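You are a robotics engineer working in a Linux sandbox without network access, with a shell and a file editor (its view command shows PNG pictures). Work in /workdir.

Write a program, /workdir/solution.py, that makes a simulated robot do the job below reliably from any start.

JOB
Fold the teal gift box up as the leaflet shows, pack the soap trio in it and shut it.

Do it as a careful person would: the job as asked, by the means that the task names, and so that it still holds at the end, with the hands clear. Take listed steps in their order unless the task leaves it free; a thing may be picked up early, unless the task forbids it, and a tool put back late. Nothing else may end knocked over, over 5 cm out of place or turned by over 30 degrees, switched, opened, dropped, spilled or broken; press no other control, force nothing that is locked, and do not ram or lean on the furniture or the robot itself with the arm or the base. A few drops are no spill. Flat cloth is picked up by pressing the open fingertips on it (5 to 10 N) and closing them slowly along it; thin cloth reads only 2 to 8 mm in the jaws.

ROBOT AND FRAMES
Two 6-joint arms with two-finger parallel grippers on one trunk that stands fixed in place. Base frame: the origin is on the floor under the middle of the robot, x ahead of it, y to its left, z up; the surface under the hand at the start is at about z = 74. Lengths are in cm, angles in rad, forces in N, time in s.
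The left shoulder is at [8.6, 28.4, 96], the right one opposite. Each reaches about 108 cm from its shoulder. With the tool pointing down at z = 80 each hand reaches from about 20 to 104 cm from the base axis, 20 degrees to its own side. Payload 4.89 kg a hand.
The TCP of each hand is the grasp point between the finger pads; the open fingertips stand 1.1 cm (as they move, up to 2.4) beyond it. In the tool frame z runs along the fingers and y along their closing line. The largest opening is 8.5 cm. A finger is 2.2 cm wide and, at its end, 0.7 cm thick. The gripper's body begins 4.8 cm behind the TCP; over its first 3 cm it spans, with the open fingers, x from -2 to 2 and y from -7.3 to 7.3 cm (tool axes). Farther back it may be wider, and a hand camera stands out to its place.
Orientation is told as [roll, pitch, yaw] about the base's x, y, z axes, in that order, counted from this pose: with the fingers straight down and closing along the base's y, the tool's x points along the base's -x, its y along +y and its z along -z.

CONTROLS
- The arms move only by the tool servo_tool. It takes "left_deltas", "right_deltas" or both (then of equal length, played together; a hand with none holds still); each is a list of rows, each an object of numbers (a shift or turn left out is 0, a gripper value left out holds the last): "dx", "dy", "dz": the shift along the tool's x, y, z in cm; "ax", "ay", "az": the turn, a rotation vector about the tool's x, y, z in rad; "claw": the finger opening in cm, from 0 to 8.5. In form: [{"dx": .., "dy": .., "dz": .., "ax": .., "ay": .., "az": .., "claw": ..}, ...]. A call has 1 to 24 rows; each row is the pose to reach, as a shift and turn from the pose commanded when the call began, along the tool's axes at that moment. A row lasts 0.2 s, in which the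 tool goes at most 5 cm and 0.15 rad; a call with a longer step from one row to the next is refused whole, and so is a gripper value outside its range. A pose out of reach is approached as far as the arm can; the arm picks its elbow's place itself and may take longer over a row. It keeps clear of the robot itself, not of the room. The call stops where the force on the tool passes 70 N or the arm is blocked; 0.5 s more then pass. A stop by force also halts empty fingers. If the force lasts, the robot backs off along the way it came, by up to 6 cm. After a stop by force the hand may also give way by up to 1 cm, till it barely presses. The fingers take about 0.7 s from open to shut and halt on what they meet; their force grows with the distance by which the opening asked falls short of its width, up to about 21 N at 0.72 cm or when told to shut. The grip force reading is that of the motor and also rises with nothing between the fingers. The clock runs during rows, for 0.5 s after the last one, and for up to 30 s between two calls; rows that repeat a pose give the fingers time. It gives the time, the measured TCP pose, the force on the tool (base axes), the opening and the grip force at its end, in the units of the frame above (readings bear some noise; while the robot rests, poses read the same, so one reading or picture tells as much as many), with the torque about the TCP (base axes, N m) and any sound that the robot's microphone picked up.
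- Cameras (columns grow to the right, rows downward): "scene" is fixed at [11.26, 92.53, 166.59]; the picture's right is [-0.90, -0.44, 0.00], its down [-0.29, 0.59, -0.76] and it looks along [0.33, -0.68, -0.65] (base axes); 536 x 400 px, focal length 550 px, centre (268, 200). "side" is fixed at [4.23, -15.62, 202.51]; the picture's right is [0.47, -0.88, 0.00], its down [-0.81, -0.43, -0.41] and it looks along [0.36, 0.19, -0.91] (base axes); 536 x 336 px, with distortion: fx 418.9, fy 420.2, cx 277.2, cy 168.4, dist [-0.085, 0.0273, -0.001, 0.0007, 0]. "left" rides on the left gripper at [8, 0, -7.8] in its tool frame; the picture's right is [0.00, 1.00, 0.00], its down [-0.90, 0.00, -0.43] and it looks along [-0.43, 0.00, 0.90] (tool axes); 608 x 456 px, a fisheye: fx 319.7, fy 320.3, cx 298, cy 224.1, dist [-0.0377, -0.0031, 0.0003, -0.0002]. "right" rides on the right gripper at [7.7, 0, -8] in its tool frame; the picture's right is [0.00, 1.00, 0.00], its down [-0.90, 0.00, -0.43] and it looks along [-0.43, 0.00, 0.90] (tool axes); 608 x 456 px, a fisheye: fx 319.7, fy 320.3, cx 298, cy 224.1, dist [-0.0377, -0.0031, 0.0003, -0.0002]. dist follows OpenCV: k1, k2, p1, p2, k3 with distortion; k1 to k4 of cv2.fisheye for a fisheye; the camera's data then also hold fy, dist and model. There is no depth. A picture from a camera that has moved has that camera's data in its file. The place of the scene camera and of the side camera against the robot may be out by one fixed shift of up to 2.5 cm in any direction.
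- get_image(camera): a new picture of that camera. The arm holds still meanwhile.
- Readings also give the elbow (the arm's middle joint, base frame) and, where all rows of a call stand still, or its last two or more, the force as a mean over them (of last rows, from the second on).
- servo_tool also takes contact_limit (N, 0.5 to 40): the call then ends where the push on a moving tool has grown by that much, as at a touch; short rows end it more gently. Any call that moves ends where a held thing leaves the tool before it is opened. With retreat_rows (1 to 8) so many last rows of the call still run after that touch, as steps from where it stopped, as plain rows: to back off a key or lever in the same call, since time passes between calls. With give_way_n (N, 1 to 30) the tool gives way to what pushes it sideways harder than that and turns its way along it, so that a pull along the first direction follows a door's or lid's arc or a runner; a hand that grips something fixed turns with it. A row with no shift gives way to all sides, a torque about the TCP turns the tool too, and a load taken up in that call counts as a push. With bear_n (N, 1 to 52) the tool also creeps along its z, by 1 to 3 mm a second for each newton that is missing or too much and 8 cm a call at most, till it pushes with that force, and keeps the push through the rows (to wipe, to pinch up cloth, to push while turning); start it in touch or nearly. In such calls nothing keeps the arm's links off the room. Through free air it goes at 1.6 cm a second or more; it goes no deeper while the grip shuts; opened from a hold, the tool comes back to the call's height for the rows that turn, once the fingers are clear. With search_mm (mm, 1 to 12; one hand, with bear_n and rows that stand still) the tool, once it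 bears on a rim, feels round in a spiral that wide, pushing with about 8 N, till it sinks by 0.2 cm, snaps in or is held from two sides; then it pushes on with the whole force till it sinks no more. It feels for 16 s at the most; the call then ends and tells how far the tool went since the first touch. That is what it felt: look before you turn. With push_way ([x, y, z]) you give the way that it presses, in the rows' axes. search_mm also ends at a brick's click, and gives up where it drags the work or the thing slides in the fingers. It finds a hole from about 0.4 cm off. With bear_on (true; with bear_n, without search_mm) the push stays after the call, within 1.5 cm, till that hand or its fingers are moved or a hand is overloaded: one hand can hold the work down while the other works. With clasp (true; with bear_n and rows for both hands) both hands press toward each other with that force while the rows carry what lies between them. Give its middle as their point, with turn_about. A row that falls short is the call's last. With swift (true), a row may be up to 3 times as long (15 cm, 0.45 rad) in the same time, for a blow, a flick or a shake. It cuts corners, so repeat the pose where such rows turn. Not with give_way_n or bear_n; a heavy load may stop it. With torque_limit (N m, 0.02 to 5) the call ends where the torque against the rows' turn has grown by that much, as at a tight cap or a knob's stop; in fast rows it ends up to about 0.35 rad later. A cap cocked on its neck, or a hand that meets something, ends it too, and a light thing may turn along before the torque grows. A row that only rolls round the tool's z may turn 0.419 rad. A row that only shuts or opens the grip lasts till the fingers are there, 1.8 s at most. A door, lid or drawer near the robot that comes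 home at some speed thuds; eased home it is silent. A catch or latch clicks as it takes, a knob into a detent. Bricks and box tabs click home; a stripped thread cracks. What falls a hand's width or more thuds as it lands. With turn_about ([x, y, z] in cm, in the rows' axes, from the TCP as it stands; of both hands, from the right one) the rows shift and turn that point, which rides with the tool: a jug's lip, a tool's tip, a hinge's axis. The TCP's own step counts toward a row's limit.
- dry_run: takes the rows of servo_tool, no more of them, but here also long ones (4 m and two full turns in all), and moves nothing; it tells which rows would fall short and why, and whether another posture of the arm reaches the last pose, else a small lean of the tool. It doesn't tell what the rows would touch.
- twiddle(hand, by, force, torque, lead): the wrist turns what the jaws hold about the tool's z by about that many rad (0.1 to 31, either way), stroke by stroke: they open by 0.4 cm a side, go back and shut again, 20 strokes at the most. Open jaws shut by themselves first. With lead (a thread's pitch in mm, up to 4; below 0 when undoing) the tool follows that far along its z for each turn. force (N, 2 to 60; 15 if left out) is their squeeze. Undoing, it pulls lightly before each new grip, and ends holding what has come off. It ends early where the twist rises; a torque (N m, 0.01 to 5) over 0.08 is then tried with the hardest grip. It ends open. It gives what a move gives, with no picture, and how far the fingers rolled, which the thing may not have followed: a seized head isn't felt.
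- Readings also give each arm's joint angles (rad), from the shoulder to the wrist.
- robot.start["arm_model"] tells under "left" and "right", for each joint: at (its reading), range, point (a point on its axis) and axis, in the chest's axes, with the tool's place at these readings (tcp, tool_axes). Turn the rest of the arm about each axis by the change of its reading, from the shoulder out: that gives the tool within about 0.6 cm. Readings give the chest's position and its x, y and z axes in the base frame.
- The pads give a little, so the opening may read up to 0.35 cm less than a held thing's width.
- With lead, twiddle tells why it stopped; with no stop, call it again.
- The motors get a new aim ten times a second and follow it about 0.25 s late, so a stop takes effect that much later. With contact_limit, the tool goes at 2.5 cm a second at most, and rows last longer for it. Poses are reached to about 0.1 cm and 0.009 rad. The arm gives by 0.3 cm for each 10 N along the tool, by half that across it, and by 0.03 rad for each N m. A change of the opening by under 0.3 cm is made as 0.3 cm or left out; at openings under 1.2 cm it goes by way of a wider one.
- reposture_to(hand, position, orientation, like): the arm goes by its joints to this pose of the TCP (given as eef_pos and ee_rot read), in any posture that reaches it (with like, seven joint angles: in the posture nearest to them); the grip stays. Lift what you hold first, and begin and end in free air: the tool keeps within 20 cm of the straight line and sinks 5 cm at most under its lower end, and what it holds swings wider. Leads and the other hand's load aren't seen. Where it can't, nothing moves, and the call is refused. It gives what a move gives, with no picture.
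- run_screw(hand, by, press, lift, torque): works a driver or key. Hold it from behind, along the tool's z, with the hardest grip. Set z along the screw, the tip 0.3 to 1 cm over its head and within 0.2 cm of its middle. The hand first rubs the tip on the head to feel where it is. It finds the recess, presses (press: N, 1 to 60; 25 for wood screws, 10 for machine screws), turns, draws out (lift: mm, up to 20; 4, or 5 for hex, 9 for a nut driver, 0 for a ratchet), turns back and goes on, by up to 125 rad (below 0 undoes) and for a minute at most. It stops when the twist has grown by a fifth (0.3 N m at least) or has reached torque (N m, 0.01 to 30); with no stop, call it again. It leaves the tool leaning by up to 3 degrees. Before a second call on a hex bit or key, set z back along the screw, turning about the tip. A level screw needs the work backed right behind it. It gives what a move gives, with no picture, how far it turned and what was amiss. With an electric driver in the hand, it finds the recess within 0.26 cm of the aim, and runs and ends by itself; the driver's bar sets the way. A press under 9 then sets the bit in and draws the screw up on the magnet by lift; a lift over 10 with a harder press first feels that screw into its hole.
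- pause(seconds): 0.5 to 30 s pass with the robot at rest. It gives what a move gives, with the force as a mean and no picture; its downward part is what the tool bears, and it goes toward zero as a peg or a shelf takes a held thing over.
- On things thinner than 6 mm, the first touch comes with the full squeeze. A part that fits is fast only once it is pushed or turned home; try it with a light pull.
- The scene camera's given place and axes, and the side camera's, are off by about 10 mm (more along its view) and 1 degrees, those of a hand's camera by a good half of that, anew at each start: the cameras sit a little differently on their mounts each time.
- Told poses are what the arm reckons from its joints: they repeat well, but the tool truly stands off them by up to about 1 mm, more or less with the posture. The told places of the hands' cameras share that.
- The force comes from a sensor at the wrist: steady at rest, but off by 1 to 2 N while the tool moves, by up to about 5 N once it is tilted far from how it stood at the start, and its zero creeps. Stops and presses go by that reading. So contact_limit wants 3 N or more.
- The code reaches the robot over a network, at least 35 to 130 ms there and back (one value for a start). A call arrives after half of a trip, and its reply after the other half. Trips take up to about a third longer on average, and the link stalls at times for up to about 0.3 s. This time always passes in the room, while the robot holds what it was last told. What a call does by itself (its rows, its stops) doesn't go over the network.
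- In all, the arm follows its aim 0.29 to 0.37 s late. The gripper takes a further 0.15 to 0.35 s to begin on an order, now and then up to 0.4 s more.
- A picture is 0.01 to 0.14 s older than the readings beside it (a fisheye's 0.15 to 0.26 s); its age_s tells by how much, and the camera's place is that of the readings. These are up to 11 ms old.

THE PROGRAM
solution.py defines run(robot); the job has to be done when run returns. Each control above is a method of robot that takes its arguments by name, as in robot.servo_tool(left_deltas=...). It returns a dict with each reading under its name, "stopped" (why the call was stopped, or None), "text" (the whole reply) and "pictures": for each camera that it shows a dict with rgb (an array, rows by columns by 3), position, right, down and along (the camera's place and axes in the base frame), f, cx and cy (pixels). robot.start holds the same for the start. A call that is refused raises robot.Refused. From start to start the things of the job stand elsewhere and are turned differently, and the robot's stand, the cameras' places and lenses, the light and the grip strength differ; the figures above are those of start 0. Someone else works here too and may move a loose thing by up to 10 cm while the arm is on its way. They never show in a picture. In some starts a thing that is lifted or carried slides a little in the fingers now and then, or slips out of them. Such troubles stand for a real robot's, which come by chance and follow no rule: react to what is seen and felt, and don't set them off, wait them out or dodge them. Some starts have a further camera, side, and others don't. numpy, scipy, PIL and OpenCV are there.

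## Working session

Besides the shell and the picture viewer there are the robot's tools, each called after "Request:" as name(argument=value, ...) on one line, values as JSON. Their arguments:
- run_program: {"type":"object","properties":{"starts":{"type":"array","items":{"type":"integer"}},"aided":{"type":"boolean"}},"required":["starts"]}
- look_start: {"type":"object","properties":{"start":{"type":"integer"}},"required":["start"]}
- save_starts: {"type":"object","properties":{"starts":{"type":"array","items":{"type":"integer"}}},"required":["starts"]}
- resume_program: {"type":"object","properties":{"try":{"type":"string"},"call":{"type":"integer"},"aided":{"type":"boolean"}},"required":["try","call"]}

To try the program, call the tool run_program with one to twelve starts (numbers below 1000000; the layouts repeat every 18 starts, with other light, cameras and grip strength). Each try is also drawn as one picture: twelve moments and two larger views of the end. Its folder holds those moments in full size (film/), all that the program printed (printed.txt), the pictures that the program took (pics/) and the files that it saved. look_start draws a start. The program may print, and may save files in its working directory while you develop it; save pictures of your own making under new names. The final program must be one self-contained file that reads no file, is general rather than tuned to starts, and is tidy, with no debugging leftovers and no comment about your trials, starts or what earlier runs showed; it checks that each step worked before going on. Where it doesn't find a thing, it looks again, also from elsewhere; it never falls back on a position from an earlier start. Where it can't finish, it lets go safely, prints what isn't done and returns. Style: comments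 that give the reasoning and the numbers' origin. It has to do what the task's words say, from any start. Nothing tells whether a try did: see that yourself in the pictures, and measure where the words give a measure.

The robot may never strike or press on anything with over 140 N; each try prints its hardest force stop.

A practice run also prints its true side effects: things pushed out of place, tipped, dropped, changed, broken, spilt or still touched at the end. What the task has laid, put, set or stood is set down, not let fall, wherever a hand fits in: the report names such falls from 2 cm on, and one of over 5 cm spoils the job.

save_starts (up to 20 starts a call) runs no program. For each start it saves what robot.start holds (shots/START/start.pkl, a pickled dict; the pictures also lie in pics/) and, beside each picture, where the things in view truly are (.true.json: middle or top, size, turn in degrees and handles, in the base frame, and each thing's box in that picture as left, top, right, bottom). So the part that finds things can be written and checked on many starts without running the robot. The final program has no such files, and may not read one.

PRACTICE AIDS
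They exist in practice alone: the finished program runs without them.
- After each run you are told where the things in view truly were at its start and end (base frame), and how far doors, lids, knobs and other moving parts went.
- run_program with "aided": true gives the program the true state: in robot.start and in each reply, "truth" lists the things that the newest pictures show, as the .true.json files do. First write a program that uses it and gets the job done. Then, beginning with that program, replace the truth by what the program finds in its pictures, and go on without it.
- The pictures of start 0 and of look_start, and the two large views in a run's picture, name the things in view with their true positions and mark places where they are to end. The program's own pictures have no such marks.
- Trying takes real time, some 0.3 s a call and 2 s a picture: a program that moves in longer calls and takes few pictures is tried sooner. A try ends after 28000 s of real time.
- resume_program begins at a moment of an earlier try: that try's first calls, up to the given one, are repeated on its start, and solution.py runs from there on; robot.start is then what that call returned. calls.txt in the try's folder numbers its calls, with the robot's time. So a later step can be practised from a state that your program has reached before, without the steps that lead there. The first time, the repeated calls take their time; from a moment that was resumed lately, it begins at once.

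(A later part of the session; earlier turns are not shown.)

```bash
cd /workdir; ls; wc -l src/*.py; cat src/f_job.py
```

```text
__pycache__
cam.py
dr.py
dry_tail.py
e1.py
ed.py
final_075.py
geo.py
kin.py
kin2.py
lg.sh
lib.py
ll.sh
mk.py
mk.sh
mkdry.sh
mont.py
pics
pk.sh
runs
shots
sm.py
solution.py
src
src_v1
src_v2
src_v3
src_v4
src_v5
src_v5_pre
start0
t.py
t2.py
t3.py
t4.py
t5.py
t6.py
t7.py
t8.py
t9.py
tt.sh
v
vt.py
   50 src/a_head.py
  112 src/b_model.py
  276 src/c_see.py
  190 src/d_arms.py
   91 src/dev.py
  424 src/e_moves.py
  468 src/f_job.py
   14 src/g_run.py
 1625 total


# ---------------------------------------------------------------------------------------------
# The job

# The creases of a side whose wall has clicked home.
LOCKED = {'outer': 90, 'top': 93, 'inner': 87, 'front ear': 90, 'back ear': 90}
SPRUNG = (50, 50, 60)       # the first three of them, where a creased flap stands free
ARM_FEET = vec(6, 42, 0), vec(6, -42, 0)    # the first joints' upright axes, from the arm model
SOAP_U = 29.5       # the soap waits this far to the right of the box: 6 cm beyond the flat flap


class Job(Rig):
    def __init__(self, robot):
        super().__init__(robot)
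        self.left, self.right = self.hands['left'], self.hands['right']
        self.mounts = {name: np.zeros(6) for name in HANDS}
        self.casts = {name: colour_cast(robot.start['pictures'][name]) for name in HANDS}
        self.box = dict.fromkeys((*POSE, *NAMES[1:]), 0.0)      # flat; survey finds its place
        self.soap = None            # x, y, yaw and the quality of that sighting
        self.span = None            # the free stretch of the table, in x
        self.views = []
        self.calibrated = self.carrying = self.packed = False
        self.expected = {}          # the angles that the running step aims at
        self.loose = set()          # the creases that are bent but not locked
        self.creased, self.locked = set(), set()    # the sides whose flap has got so far
        self.attempts = collections.Counter()

    # Looking

    def picture(self, hand):
        self.wait(0.5)      # a fisheye's picture is up to 0.26 s old
        picture = self.call('get_image', camera=hand.name)['pictures'][hand.name]
        return View(picture, self.casts[hand.name], self.mounts[hand.name])

    def pictures(self, way):
        # A camera that cannot quite get to its place still tells where it was.
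        self.travel({self.left: [way], self.right: [way]}, short=15)
        return [self.picture(self.left), self.picture(self.right)]

    def box_frame(self):
        self.set_frame(*[self.box[k] for k in POSE])

    def note_soap(self):
        seen = sorted(filter(None, map(find_soap, self.views[-2:])), key=lambda soap: -soap[3])
        if seen and (seen[0][3] > 0.8 or not self.soap):
            self.soap = seen[0]
        # In the box a wall hides the soap's near end from either camera, so the mean is truer.
        if len(seen) == 2 and seen[1][3] > 0.8 and math.dist(seen[0][:2], seen[1][:2]) < 4:
            self.soap = (*np.mean([soap[:2] for soap in seen], 0), *self.soap[2:])

    def survey(self):
        """Finds the flat blank from above, over one stretch of the table after the other."""
        for x in (38, 62, 80, 50):
            self.set_frame(x, 0, -90)
            for _ in range(2):      # the second look is from over what the first has found
                self.views = self.pictures(((22, 0, 32), DOWN, 0))
                self.box = search(self.views, {**self.box, 'x': x + 10, 'y': 10}, 50, 180)
                if agreement(self.views, refine(self.views, self.box, reaches=(16, 8))) < 0.15:
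                    break
                self.set_frame(self.box['x'], self.box['y'] / 2, -90)
            else:
                self.box = refine(self.views, self.box, reaches=(16, 8, 4, 2, 2),
                                  mounts=list(self.mounts.values()))
                if agreement(self.views, self.box) > 0.75:
                    self.note_soap()
                    self.span = table_span(self.views, self.box, self.soap, 0)
                    return
        raise Setback('the flat box is not to be seen')

    def seek_soap(self):
        self.set_frame(self.box['x'], self.box['y'] / 2, -90)
        for place in ((22, 0, 32), (36, 0, 32), (30, 15, 32), (30, -10, 32)):
            self.views = self.pictures((place, DOWN, 0))
            self.note_soap()
            if self.soap:
                return
        raise Setback('the soap is not to be seen')

    def calibrate(self):
        """Views of the flat blank with the hands turned three ways tell the cameras' errors."""
        ways = ((16, 6, 20), ACROSS, 0), ((12, -2, 16), lean(45, 25, 80), 0), HOME
        views = [view for way in ways for view in self.pictures(way)]
        self.box = refine(views, search(views, self.box, 12, 30), reaches=(16, 8, 4, 2, 2),
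                          mounts=list(self.mounts.values()))
        self.calibrated = agreement(views, self.box) > 0.85
        self.span = table_span(views[::-1], self.box, self.soap, self.box['y'])

    def look(self):
        """Looks at the box from both sides, and brings what is known of it up to date."""
        fixed = {f'{side} {name}': angle for side in self.locked for name, angle in LOCKED.items()}
        if len(self.locked) == 2:
            fixed.update(front=90, back=90)
        self.box.update(fixed)
        expected = {name: angle for name, angle in self.expected.items() if name not in fixed}
        self.loose, self.expected = (self.loose | set(expected)) - set(fixed), {}
        # Only a flat view shows whether a lid stands a few degrees proud of the walls.
        ways = [FLAT_VIEW, HOME] if expected.get('lid', 0) > 80 else [HOME]
        for _ in range(3):
            place = self.box['x'], self.box['y']
            self.set_frame(*place, np.clip(self.box['yaw'], -100, -80))
            self.views = [view for way in ways for view in self.pictures(way)]
            self.box = estimate(self.views, self.box, expected, self.loose)
            if math.dist(place, (self.box['x'], self.box['y'])) < 4:    # else the hands follow it
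                break
        self.note_soap()
        # A side wall that is not locked springs back to about 55 degrees. One that has stayed up
        # through three rounds of pressing is taken as locked, even if no clicks were heard.
        for side in self.creased:
            if self.box[f'{side} outer'] > 78 and self.attempts[f'{side} side wall'] > 2:
                self.locked.add(side)

    def confirm(self, hand):
        """With the box pinned, the free hand checks that it still lies where it was seen."""
        view = self.picture(hand)
        box = refine([view], self.box, reaches=(4, 2, 2))
        if agreement([view], box) < 0.4:
            raise Setback('the box has been moved')
        self.box = box
        self.box_frame()

    # Making room

    def working_place(self):
        """Where the box has the table that the coming steps need, and is in reach."""
        near, far = self.span
        # The flat front wall takes 12.5 cm before the middle, and scooping the tuck flap 31.5 cm
        # behind it. For that step the front wall may overhang the table's edge a little.
        lid_flat = self.box['back'] < 25
        in_front = 12.5 if self.box['front'] < 25 else 4.5 if lid_flat else 8.5
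        behind = 31.5 if lid_flat else 24
        # A wrist must keep 27 cm from its arm's foot, so rolling a side wall over wants the box
        # 42 cm out. An upright hand reaches 92 cm from that foot, so a box that lies far off is
        # moved toward the right arm, which does the work behind it.
        x = max(near + in_front, min(far - behind, 54.5, max(near + 17, 42)))
        return x, -np.clip(x - 52, 0, 10) * (1 if lid_flat else 0.3)

    def misplaced(self):
        # The farther the folding has come, the less room it takes and the less the place matters.
        slack = 1 if self.box['front'] < 25 else 1.5 if self.box['back'] < 25 else 2
        slack = 3 if len(self.locked) == 2 else slack
        x, y = self.working_place()
        return (abs(self.box['x'] - x) > slack or abs(self.box['y'] - y) > max(slack, 2.5)
                or abs(wrap(self.box['yaw'] + 90)) > 2 + 2 * slack)

    def slide(self):
        """Drags the flat parts with a fingertip of each hand till the lid points straight ahead."""
        spots = [vec(*s, 0) for s in ((-12, 0), (12, 0), (-17, -2), (17, -2))]
        if not self.loose:
            spots += [vec(*s, 0) for s in ((0, -3), (0, 20), (-5, 16), (5, 16))]
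        here, yaw = vec(self.box['x'], self.box['y'], 0), self.box['yaw']
        way, swing = vec(*self.working_place(), 0) - here, np.clip(wrap(-90 - yaw), -35, 35)
        # The card lags behind the fingertips: by a tenth of their way, and more in turning.
        lead, spin = 1.1 * way, 1.25 * swing + np.clip(swing, -4, 4)

        def track(spot, share):
            return turn(Z, yaw + share * spin) @ spot + share * lead

        def merit(pair):
            # Side by side, the arms keep out of each other's way. Within 36 cm of its own arm's
            # foot, a hand is cramped.
            line = track(pair[0], 0.5) - track(pair[1], 0.5)
            room = min(math.dist(here + track(spot, share), foot)
                       for spot, foot in zip(pair, ARM_FEET) for share in (0, 1))
            return line[1] / np.linalg.norm(line) - max(36 - room, 0) / 20

        pairs = [(a, b) for a in spots for b in spots if 22 < math.dist(a, b) < 30]
        spot = dict(zip((self.left, self.right), max(pairs, key=merit)))
        drag = {hand: track(spot[hand], 1) - track(spot[hand], 0) for hand in spot}
        self.set_frame(*here[:2], -90)

        def at(hand, share, height):
            # A fingertip that is pushed over the table digs in and judders. So the hands lean the
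            # way they go and trail their pads, unless the lid already stands there.
            u, v, _ = drag[hand] @ hand.axes / max(map(np.linalg.norm, drag.values()))
            toward = math.degrees(math.atan2(u, -v))
            R = lean(wrap(toward - 45, 180) + 45, 20 * math.hypot(u, v), toward)
            R = DOWN if self.box['back'] > 25 else R
            p = track(spot[hand], share) @ hand.axes + (CARD + height) * Z
            return p - foremost(R, -Z), R, 0

        def both(*stations):
            return {hand: [at(hand, *station) for station in stations] for hand in spot}

        self.travel(both((0, 10)))
        if self.move(both((0, 0.6), (0, 0.6)), step=1, contact_limit=6):
            raise Setback('something is in the way of the sliding fingers')
        for hand in spot:
            hand.tare()
        # 0.3 cm too deep is a push of 10 N, which lets the pads take the card along.
        count = int(max(abs(spin) / 2.5, np.linalg.norm(lead) / 0.8, 4))
        self.move(both((0, 0), *[(k / count, -0.3) for k in range(count + 1)]))
        self.travel({hand: [hand.shift(10 * Z)] for hand in spot})
        self.box.update(zip(POSE, (*(here + way)[:2], wrap(yaw + swing))))

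    def drag(self):
        """Takes a box that has been shifted by its finished right wall, and draws it back."""
        hold_wall(self.right, 5, -3.2, 3.3)
        grip = self.right.aim
        self.box.update(zip(POSE, (*self.working_place(), -90)))
        self.box_frame()
        self.right.go(grip, step=1, swing=0.05)
        leave_wall(self.right)

    # The soap

    def soap_frame(self):
        """The box's frame, or the one that it is about to be slid to."""
        if self.creased or not self.misplaced():
            self.box_frame()
        else:
            self.set_frame(*self.working_place(), -90)

    def soap_in_frame(self):
        return (soap_corners(*self.soap[:3]) - self.origin) @ self.axes

    def soap_in_the_way(self):
        # Scooping the right flap takes the table up to 25 cm from the middle. Nor should the
        # soap wait far off, where the room's wall and the arm's reach are in question.
        self.soap_frame()
        u, v, _ = self.soap_in_frame().T
        return u.min() < 25.3 or u.max() > 45 or abs(v).max() > 24

    def soap_packed(self):
        # The wings come down 7.3 cm from the middle, and the tuck flap needs 1.3 cm at the front.
        self.box_frame()
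        u, v, _ = self.soap_in_frame().T
        return abs(u).max() < 7.3 and v.min() > -4.2 and v.max() < 5.8

    def grip_soap(self):
        """Takes the soap across its middle and lifts it just clear of the table."""
        hand, camera = self.right, -135     # the camera's side is chosen within the wrist's range
        for _ in range(4):
            x, y, yaw, _ = self.soap
            self.set_frame(x, y, camera + wrap(yaw - camera, 180))
            hand.travel(((0, 0, 15), ACROSS, 8.5))
            self.soap = find_soap(self.picture(hand))
            if not self.soap:
                break
            if self.soap[3] < 0.8 or math.dist(self.soap[:2], (x, y)) > 2:
                continue
            self.set_frame(*self.soap[:2], camera + wrap(self.soap[2] - camera, 180))
            hand.travel(((0, 0, 9), ACROSS, 6.8))
            if hand.go(((0, 0, 3), ACROSS), step=1, contact_limit=4):
                break
            hand.open(0)
            self.carrying = True
            self.check_grip()
            hand.go(hand.shift(1.2 * Z), step=0.6)
            return
        raise Setback('the soap could not be gripped')

    def check_grip(self):
        if abs(self.right.read('width') - SOAP[1]) > 0.6:
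            self.carrying, self.soap = False, None
            raise Setback('the soap is not in the hand')

    def set_soap_down(self):
        """Lowers the soap till it bears: 8 N also lay it flat if it has tilted in the fingers."""
        hand = self.right
        p, R = hand.aim
        if not hand.go(((*p[:2], min(p[2], 5.5)), R), step=0.6, contact_limit=6):
            hand.go(((*p[:2], 2.6), R), step=0.15, contact_limit=8)
        if hand.position[2] > 6.5:      # it has met a wall's top, so it goes down beside the box
            hand.go(((*p[:2], 11.5), R), ((SOAP_U, 0, 11.5), R), ((SOAP_U, 0, 5.5), R), step=2)
            hand.go(((SOAP_U, 0, 2.6), R), step=0.15, contact_limit=8)
        hand.go(*[(hand.position, R, 6.3)] * 4)
        self.carrying = False
        hand.travel(hand.shift(8 * Z), hand.shift(12 * Z, 8.5))
        self.soap = find_soap(self.picture(hand))

    def park_soap(self):
        """Sets the soap down to the right of the box's working place, out of the fingers' way."""
        self.grip_soap()
        self.soap_frame()
        self.right.go(((SOAP_U, 3, 4.2), DOWN), step=1.5, swing=0.08)
        self.check_grip()
        self.set_soap_down()

    def pack_soap(self):
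        hand = self.right
        self.grip_soap()
        self.box_frame()
        if hand.position[0] > 20:
            hand.go(((20, -0.5, 4.2), ACROSS), step=1.5, swing=0.08)
            self.check_grip()
            # If it meets the table too soon it has slid down the fingers, and is gripped afresh.
            if hand.go(((20, -0.5, 3.35), ACROSS), step=0.15, contact_limit=4):
                raise Setback('the soap has slid in the fingers')
        self.confirm(self.left)
        # The soap passes 3 cm over the walls: that is more than it can slide without falling.
        hand.go(((*hand.aim[0][:2], 11.5), hand.aim[1]), ((0, -0.5, 11.5), ACROSS), step=2)
        self.check_grip()
        self.set_soap_down()
        hand.travel(((12, -3, 20), ACROSS))

    # The leaflet's steps. A crease rests at about 0.58 of the angle that it was bent to.

    def front_wall(self):
        self.expected = {'front': 90, 'left front ear': -18, 'right front ear': -18}
        top = min(155 + 6 * self.attempts['front wall'], 168)
        if self.box['front'] < 25:
            raise_front_wall(self.right, self.left, top)
        else:
            with self.pinned('right') as hand:
                bend_front_wall_again(hand, top, 10)

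    def tuck_handle(self):
        self.expected = {'tuck': 65}
        raise_tuck(self.right, self.left)

    def back_wall(self):
        self.expected = {'back': 88, 'lid': 0, 'tuck': 5,
                         'left back ear': -16, 'right back ear': -16}
        if self.box['back'] < 25:
            raise_back_wall(self.right, self.left, 152)
        else:
            with self.pinned('right') as hand:
                press_back_wall(hand, min(150 + 5 * self.attempts['back wall'], 162), 10)

    @contextlib.contextmanager
    def pinned(self, side):
        """Gives the hand of a side, while the other holds the box by its flap or finished wall."""
        worker, holder = self.hands[side], self.hands[OTHER[side]]
        if holder.name in self.locked:
            hold_wall(holder, 20, -3.2, 3.3)
        else:
            pin_side_flap(holder)
        self.confirm(worker)
        yield worker
        worker.travel(HOME)
        leave_wall(holder) if holder.name in self.locked else unpin(holder)

    def ears(self, side):
        ends = [(end, name) for end, name in ((1, f'{side} back ear'), (-1, f'{side} front ear'))
                if self.box[name] < 78]
        self.expected = {'front': 85, 'back': 85, **{name: 90 for _, name in ends}}
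        with self.pinned(side) as hand:
            for end, _ in ends:
                bend_ear(hand, end, min(160 + 4 * self.attempts[f'{side} ears'], 168))

    def square_walls(self):
        """Folding the ears in pushes their walls outward; the side walls need them upright."""
        self.expected = {'front': 88, 'back': 88}
        with self.pinned('right') as hand:
            if self.box['front'] < 86:
                bend_front_wall_again(hand, 95, 1)
            if self.box['back'] < 86:
                press_back_wall(hand, 87, 1)

    def side_wall(self, side):
        worker, holder = self.hands[side], self.hands[OTHER[side]]
        creases = [f'{side} {name}' for name in ('outer', 'top', 'inner')]
        # The holder works from within the box, where the flap cannot tip it over.
        if holder.name in self.locked:
            hold_wall(holder, 30, -1.2, 1)
        else:
            pin(holder, (3, -1), lean(40, 26, 70), 30)
        self.confirm(worker)
        if side not in self.creased:
            self.expected = dict(zip(creases, SPRUNG))
            crease_side_flap(worker, [self.box[name] for name in creases])
            self.creased.add(side)
            self.clicks = 0
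        self.box.update(zip(creases, SPRUNG))
        self.expected = {**dict(zip(creases, LOCKED.values())), 'front': 88, 'back': 88}
        close_side_wall(worker)
        if self.clicks >= 2:    # one for each tab
            self.locked.add(side)
        worker.travel(HOME)
        leave_wall(holder) if holder.name in self.locked else unpin(holder, 9)

    def lid_back(self):
        self.expected = {'lid': -20}
        with self.pinned('right') as hand:
            open_lid(hand, -45 - 8 * self.attempts['open lid'])

    def tuck(self):
        self.expected = {'lid': -5, 'tuck': 70}
        with self.pinned('right') as hand:
            bend_tuck(hand, self.box['lid'], self.box['tuck'], 120)

    def wing(self, side):
        self.expected = {'lid': -5, 'tuck': 58, f'{side} wing': 100}
        with self.pinned(side) as hand:
            bend_wing(hand, self.box['lid'] + 2, 0.2)

    def shut(self):
        self.expected = {'lid': 90, 'tuck': 88}
        if self.box['lid'] > 65:
            press_lid(self.right)
        else:
            shut_lid(self.right, self.box['lid'])

    # The order of the steps

    def next_step(self):
        """The first step that the last look does not show as done: name, method, arguments."""
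        box, attempts = self.box, self.attempts
        if not self.span:
            return 'find box', self.survey
        if self.packed and box['lid'] > 65:
            return None if box['lid'] > 86 else ('shut lid', self.shut)
        if not self.soap and not self.packed:
            return 'find soap', self.seek_soap
        if 'right' not in self.locked and self.soap_in_the_way():
            return 'set soap aside', self.park_soap
        if not self.creased and not self.loose & {'left outer', 'right outer'} and self.misplaced():
            return 'slide box', self.slide
        if 'right' in self.locked and box['lid'] < 15 and self.misplaced():
            return 'drag box', self.drag
        if not self.calibrated:
            return 'calibrate', self.calibrate
        if not self.creased:
            # Ears that are folded in keep their wall from being bent any farther.
            if box['front'] < (82 if not attempts['right ears'] else 25):
                return 'front wall', self.front_wall
            if box['back'] < 25 and box['tuck'] < 45:
                return 'raise tuck flap', self.tuck_handle
            if box['back'] < (82 if not attempts['right ears'] else 25):
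                return 'back wall', self.back_wall
            for side in ('right', 'left'):
                if min(box[f'{side} front ear'], box[f'{side} back ear']) < 78:
                    return f'{side} ears', self.ears, side
            if min(box['front'], box['back']) < (85 if not attempts['square walls'] else 76):
                return 'square walls', self.square_walls
        for side in ('right', 'left'):
            if side not in self.locked:
                return f'{side} side wall', self.side_wall, side
        self.packed = self.packed or self.soap_packed()
        if not self.packed and box['lid'] > -10:
            return 'open lid', self.lid_back
        if not self.packed:
            return 'pack soap', self.pack_soap
        if box['tuck'] < 45:
            return 'tuck flap', self.tuck
        for side in ('right', 'left'):
            if box[f'{side} wing'] < 92:
                return f'{side} wing', self.wing, side
        return 'shut lid', self.shut

    def let_go(self):
        """Sets down what is carried and draws both hands out, the one that pins the box last."""
        if self.carrying:
            self.box_frame()
            self.set_soap_down()
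        for hand in sorted(self.hands.values(), key=lambda hand: hand.force[2]):
            with contextlib.suppress(Setback, self.robot.Refused):  # the other may still get out
                withdraw(hand)

    def attempt(self, name, step, *arguments):
        try:
            self.box_frame()
            step(*arguments)
        except (Setback, self.robot.Refused) as trouble:
            print(f'{name}: {trouble}')
            self.let_go()
        self.attempts[name] += 1
        if name not in ('find box', 'find soap'):
            self.look()

    def work(self):
        """Gives None when the job is done, else the name of the step that would not work."""
        while step := self.next_step():
            if self.attempts[step[0]] >= (15 if step[0] == 'slide box' else 6):
                return step[0]
            self.attempt(*step)
        return None
```

```bash
cd /workdir; cat src/a_head.py src/b_model.py src/d_arms.py
```

```text
"""Fold the teal mailer box as its leaflet shows, pack the soap trio and shut the lid.

The box is followed with the two hand cameras: a hinged model of the blank is fitted to the teal
edges in their pictures, which gives its place and the angle of every crease. Each step of the
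leaflet starts from such a look, is judged by the next one and is repeated if it fell short.

Card springs back to a little over half of the angle it was bent to, so every crease is bent far
beyond square and held there for some seconds, while the other hand pins the box to the table.
The soap goes in once the side walls are locked, before the lid's flaps narrow the way.

Lengths are in cm, angles in degrees, forces in N. The box frame has its origin on the table under
the middle of the box's floor, u to the right, v toward the lid and z up.
"""
import collections
import contextlib
import math
import re

import cv2
import numpy as np
from scipy.optimize import least_squares, minimize
from scipy.spatial.transform import Rotation

HANDS = ('left', 'right')
SIDE = {'left': -1, 'right': 1}
OTHER = {'left': 'right', 'right': 'left'}
U, V, Z = np.eye(3)
TABLE = 74.0    # height of the table top, as the task gives it


class Setback(Exception):
    """A step went wrong in a way that a fresh look and another attempt may mend."""


def vec(*values):
    return np.array(values, float)


def cos_sin(angle):
    return math.cos(math.radians(angle)), math.sin(math.radians(angle))


def turn(axis, angle):
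    return cv2.Rodrigues(np.asarray(axis, float) * math.radians(angle))[0]


def wrap(angle, period=360):
    return (angle + period / 2) % period - period / 2


# ---------------------------------------------------------------------------------------------
# The things. All sizes are measured from rectified pictures of the flat blank and of the soap.

CARD = 0.28                 # thickness
MID = CARD / 2              # from a face to the card's mid-plane, in which the creases turn
WALL = 5.3                  # height of a wall, from crease to edge
FRONT_V, BACK_V, LID_V, TUCK_V, END_V = -5.63, 5.65, 10.95, 21.92, 26.55
EAR_U, OUTER_U, TOP_U, INNER_U, END_U, WING_U = 8.99, 9.32, 14.62, 15.31, 20.42, 8.19
SOAP = vec(12.6, 5.4, 2.8)


def both_sides(half):
    return half + [(-u, v) for u, v in reversed(half)]


def panel_table():
    """name: (parent, a point of the crease, its axis, the outline in the flat blank)."""
    notch = [(1.05 * cos_sin(a)[0], FRONT_V - WALL + 1.05 * cos_sin(a)[1]) for a in (70, 35, 0)]
    panels = {
        'floor': (None, None, None, both_sides([(OUTER_U, FRONT_V), (OUTER_U, BACK_V)])),
        'front': ('floor', (0, FRONT_V), -U,
                  both_sides(notch + [(EAR_U, FRONT_V - WALL), (EAR_U, FRONT_V)])),
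        'back': ('floor', (0, BACK_V), U, both_sides([(EAR_U, BACK_V), (EAR_U, LID_V)])),
        'lid': ('back', (0, LID_V), U, both_sides([(WING_U, LID_V), (WING_U, TUCK_V)])),
        'tuck': ('lid', (0, TUCK_V), U,
                 both_sides([(7.73, TUCK_V), (7.73, 24.6), (7.2, 25.9), (5.85, END_V)])),
    }
    ear = [(EAR_U, 5.85), (13.6, 5.85), (14.17, 6.4), (14.17, 9.12), (11.6, 10.57), (EAR_U, 10.7)]
    wing = [(WING_U, 11.3), (9.35, 11.63), (10.7, 12.8), (12.6, 15.7), (12.6, 19.8), (WING_U, 21.3)]

    def strip(u0, u1, v0, v1):
        return [(u0, -v0), (u1, -v1), (u1, v1), (u0, v0)]

    for hand, s in SIDE.items():
        for name, parent, outline in (
                ('front ear', 'front', [(u, -v) for u, v in ear]),
                ('back ear', 'back', ear),
                ('wing', 'lid', wing),
                ('outer', 'floor', strip(OUTER_U, TOP_U, 5.77, 5.77)),
                ('top', f'{hand} outer', strip(TOP_U, INNER_U, 5.35, 5.35)),
                ('inner', f'{hand} top', strip(INNER_U, END_U, 5.35, 5.1))):
            outline = [(s * u, v) for u, v in outline]
            panels[f'{hand} {name}'] = (parent, (outline[0][0], 0), -s * V, outline)
    return panels


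PANELS = panel_table()
NAMES = list(PANELS)


class Blank:
    """Sample points of the flat blank, in its mid-plane, each with the number of its panel."""
    PER_CM, CORNER = 20, vec(-22, -12)      # scale and corner of the map of panel numbers

    def __init__(self):
        self.map = np.full((40 * self.PER_CM, 44 * self.PER_CM), 255, np.uint8)
        rim, outward, owner = [], [], []
        for k, name in enumerate(NAMES):
            outline = np.array(PANELS[name][3], float)
            cv2.fillPoly(self.map, [np.int32(np.round((outline - self.CORNER) * self.PER_CM))], k)
            sense = np.sign(cv2.contourArea(np.float32(outline), oriented=True))
            for a, b in zip(outline, np.roll(outline, -1, 0)):
                length = np.linalg.norm(b - a)
                count = round(length / 0.7)
                rim += [a + (b - a) * (i + 0.5) / count for i in range(count)]
                outward += [sense * vec(b[1] - a[1], a[0] - b[0], 0) / length] * count
                owner += [k] * count
        self.rim = np.column_stack([rim, np.full(len(rim), MID)])
        self.outward, self.rim_panel = np.array(outward), np.array(owner)
        # Rim points with no card beside them lie on cut edges, which are brown.
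        self.cut = self.panel_at(self.rim + 0.12 * self.outward) == 255
        grid = np.mgrid[-20:21:2, -10:27:2, :1].reshape(3, -1).T + MID * Z
        self.inside = grid[self.panel_at(grid) < 255]
        self.inside_panel = self.panel_at(self.inside)

    def panel_at(self, points):
        cell = np.round((points[..., :2] - self.CORNER) * self.PER_CM).clip(0, 9999).astype(int)
        height, width = self.map.shape
        return self.map[cell[..., 1].clip(0, height - 1), cell[..., 0].clip(0, width - 1)]


BLANK = Blank()


def fold(state):
    """Rotations and shifts that take each panel from the flat blank to the base frame.

    A state holds the box's x, y and yaw (the direction of u) and each crease's angle."""
    R, t = [turn(Z, state['yaw'])], [vec(state['x'], state['y'], TABLE)]
    for name in NAMES[1:]:
        parent, point, axis, _ = PANELS[name]
        k, point, bend = NAMES.index(parent), vec(*point, MID), turn(axis, state[name])
        R.append(R[k] @ bend)
        t.append(t[k] + R[k] @ (point - bend @ point))
    return np.array(R), np.array(t)


def placed(folded, panels, points):
    R, t = folded
    return np.einsum('nij,nj->ni', R[panels], points) + t[panels]


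def first_hit(folded, eye, points):
    """Where the line of sight to each point first meets card: 1 is at the point, inf nowhere."""
    R, t = folded
    origin = np.einsum('kji,kj->ki', R, eye - t)[:, None]
    ray = (points - eye) @ R
    along = (MID - origin[..., 2]) / (ray[..., 2] + 1e-9)
    on_card = BLANK.panel_at(origin + along[..., None] * ray) == np.arange(len(R))[:, None]
    return np.where(on_card & (along > 0), along, np.inf).min(0)


# ---------------------------------------------------------------------------------------------
# Moving. A way is (TCP position, tool axes, opening); the last two may be left out. Ways are
# written for the right hand, and the left hand plays their mirror image, so +u is the own side.

DOWN = np.column_stack([-V, -U, -Z])    # fingers down, closing along u, camera toward the front
ACROSS = turn(Z, 90) @ DOWN             # fingers down, closing along v, camera to the own side
HALF_FINGER = 1.1                       # half a finger's width
GIVE = vec(0.015, 0.015, 0.03)          # cm by which the arm yields per N, in tool axes


def lean(camera, angle, toward):
    """The tool leaning by an angle. Directions count from the front (0) to the own side (90)."""
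    c, s = cos_sin(toward)
    return turn(vec(c, s, 0), angle) @ turn(Z, camera) @ DOWN


def tip_length(opening):
    """How far the fingertips stand beyond the TCP: the links swing on a 5.7 cm radius."""
    return math.sqrt(5.7 ** 2 - (opening / 2 - 0.7) ** 2) - 3.297


def tips_at(point, R, opening=0):
    """The way that puts the middle between the fingertips at a point."""
    return vec(*point) - R[:, 2] * tip_length(opening), R, opening


def tip_corners(R, opening=0):
    """The fingertips' corners, from the TCP: the pad's edge, its back and the end of the bevel."""
    return np.array([(x, s * (opening / 2 + y), tip_length(opening) - z)
                     for x in (-HALF_FINGER, HALF_FINGER) for s in (-1, 1)
                     for y, z in ((0, 0), (0.4, 0.03), (1.2, 0.76))]) @ R.T


def foremost(R, direction, opening=0):
    """The spot of the fingertips that first meets a surface lying in that direction."""
    corners = tip_corners(R, opening)
    depth = corners @ direction
    return corners[depth > depth.max() - 0.02].mean(0)


HOME = (vec(22, -3, 23), lean(0, 12, 90), 0)    # clear of the upright lid, with the box in view
FLAT_VIEW = (vec(17, -1, 14), lean(90, 50, 90), 0)


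class Hand:
    def __init__(self, rig, name):
        self.rig, self.name = rig, name
        self.tare()

    def read(self, key):
        return self.rig.reply[f'{self.name}_{key}']

    def measured(self):
        tool = Rotation.from_euler('xyz', self.read('ee_rot')).as_matrix() @ np.diag([-1, 1, -1])
        return vec(*self.read('eef_pos')), tool

    def tare(self):
        """In free air: zeroes the force and takes the measured pose as the commanded one."""
        self.zero, self.commanded = vec(*self.read('contact_force')), self.measured()

    def resync(self):
        """After a call that chose its own end: the commanded pose lies ahead by the arm's give."""
        p, R = self.measured()
        self.commanded = p - R @ (GIVE * ((self.read('contact_force') - self.zero) @ R)), R

    @property
    def axes(self):
        return self.rig.axes * (SIDE[self.name], 1, 1)

    def to_base(self, p, R):
        return self.rig.origin + self.axes @ p, self.axes @ R * (1, SIDE[self.name], 1)

    def to_own(self, p, R):
        return (p - self.rig.origin) @ self.axes, self.axes.T @ R * (1, SIDE[self.name], 1)

    @property
    def aim(self):
        return self.to_own(*self.commanded)

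    @property
    def position(self):
        return self.to_own(*self.measured())[0]

    @property
    def force(self):
        return (self.read('contact_force') - self.zero) @ self.axes

    def rows(self, ways, step, swing):
        """Cuts ways into rows of at most step cm and swing rad, as (position, axes, opening)."""
        (p0, R0), rows = self.aim, []
        for way in ways:
            p, R, opening = (*way, None, None)[:3]
            p, R = vec(*p), R0 if R is None else R
            spin = Rotation.from_matrix(R @ R0.T).as_rotvec()
            count = math.ceil(max(np.linalg.norm(p - p0) / step, np.linalg.norm(spin) / swing, 0.1))
            rows += [(p0 + (p - p0) * f, cv2.Rodrigues(spin * f)[0] @ R0, opening)
                     for f in np.arange(1, count + 1) / count]
            p0, R0 = p, R
        return rows

    def go(self, *ways, **options):
        return self.rig.move({self: ways}, **options)

    def travel(self, *ways):
        """A quick move that ends in free air."""
        self.go(*ways, step=4)
        self.tare()

    def shift(self, offset, opening=None):
        p, R = self.aim
        return p + offset, R, opening

    def open(self, opening):
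        self.go(*[self.shift(0, opening)] * 4)      # 0.8 s of rows, for the fingers to get there

    def bear(self, ways, force):
        """Presses down through the ways and keeps the push while the other hand works."""
        reading = np.clip(force + self.zero[2], 1, 52)
        self.go(*ways, bear_n=float(reading), bear_on=True,
                push_way=(-Z @ self.aim[1] * (1, SIDE[self.name], 1)).tolist())


class Rig:
    """The two hands, and the frame in which their ways are given."""

    def __init__(self, robot):
        self.robot, self.reply, self.clicks = robot, robot.start, 0
        self.set_frame(0, 0, -90)
        self.hands = {name: Hand(self, name) for name in HANDS}

    def set_frame(self, x, y, yaw):
        self.origin, self.axes = vec(x, y, TABLE), turn(Z, yaw)

    def call(self, control, **arguments):
        reply = getattr(self.robot, control)(**arguments)
        self.reply = {**self.reply, **reply}
        self.clicks += ' '.join(re.findall(r'^heard.*', reply['text'], re.M)).count('click')
        return reply

    def wait(self, seconds):
        self.call('pause', seconds=seconds)

    def move(self, ways, step=3.0, swing=0.14, short=2.5, **options):
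        """Plays each hand's ways, together. Gives True if a touch (contact_limit) ended them."""
        rows = {hand: hand.rows(ways[hand], step, swing) for hand in ways}
        for _ in range(100):
            count = min(24, max(map(len, rows.values())))
            if count == 0:
                break
            deltas, goal = {}, {}
            for hand in rows:
                part = rows[hand][:count] or [hand.shift(0)]
                part += part[-1:] * (count - len(part))
                deltas[f'{hand.name}_deltas'] = [self.delta(hand, *row) for row in part]
                goal[hand] = hand.to_base(*part[-1][:2])
            stopped = self.call('servo_tool', **deltas, **options)['stopped']
            for hand in rows:
                if stopped or 'bear_n' in options:
                    hand.resync()
                else:
                    hand.commanded = goal[hand]
            if stopped and 'left the tool' in stopped:
                # Card that slides off a fingertip ends a call, too. The move goes on from there;
                # who carries something checks the opening afterwards.
                done = int(re.search(r'row (\d+)', stopped).group(1)) - 1
                rows = {h: h.rows(r[done:], 1.01 * step, 1.01 * swing) for h, r in rows.items()}
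            elif stopped and 'contact_limit' in options and 'changed' in stopped:
                return True
            elif stopped:
                raise Setback(stopped)
            else:
                rows = {hand: rest[count:] for hand, rest in rows.items()}
        for hand in ways:
            if np.linalg.norm(hand.measured()[0] - hand.commanded[0]) > short:
                raise Setback(f'the {hand.name} arm fell short of its pose')
        return False

    @staticmethod
    def delta(hand, p, R, opening):
        (p, R), (p0, R0) = hand.to_base(p, R), hand.commanded
        values = [*(p - p0) @ R0, *Rotation.from_matrix(R0.T @ R).as_rotvec()]
        row = dict(zip(('dx', 'dy', 'dz', 'ax', 'ay', 'az'), map(float, values)))
        return row if opening is None else {**row, 'claw': float(opening)}

    def travel(self, ways, **options):
        self.move(ways, step=4, **options)
        for hand in ways:
            hand.tare()
```

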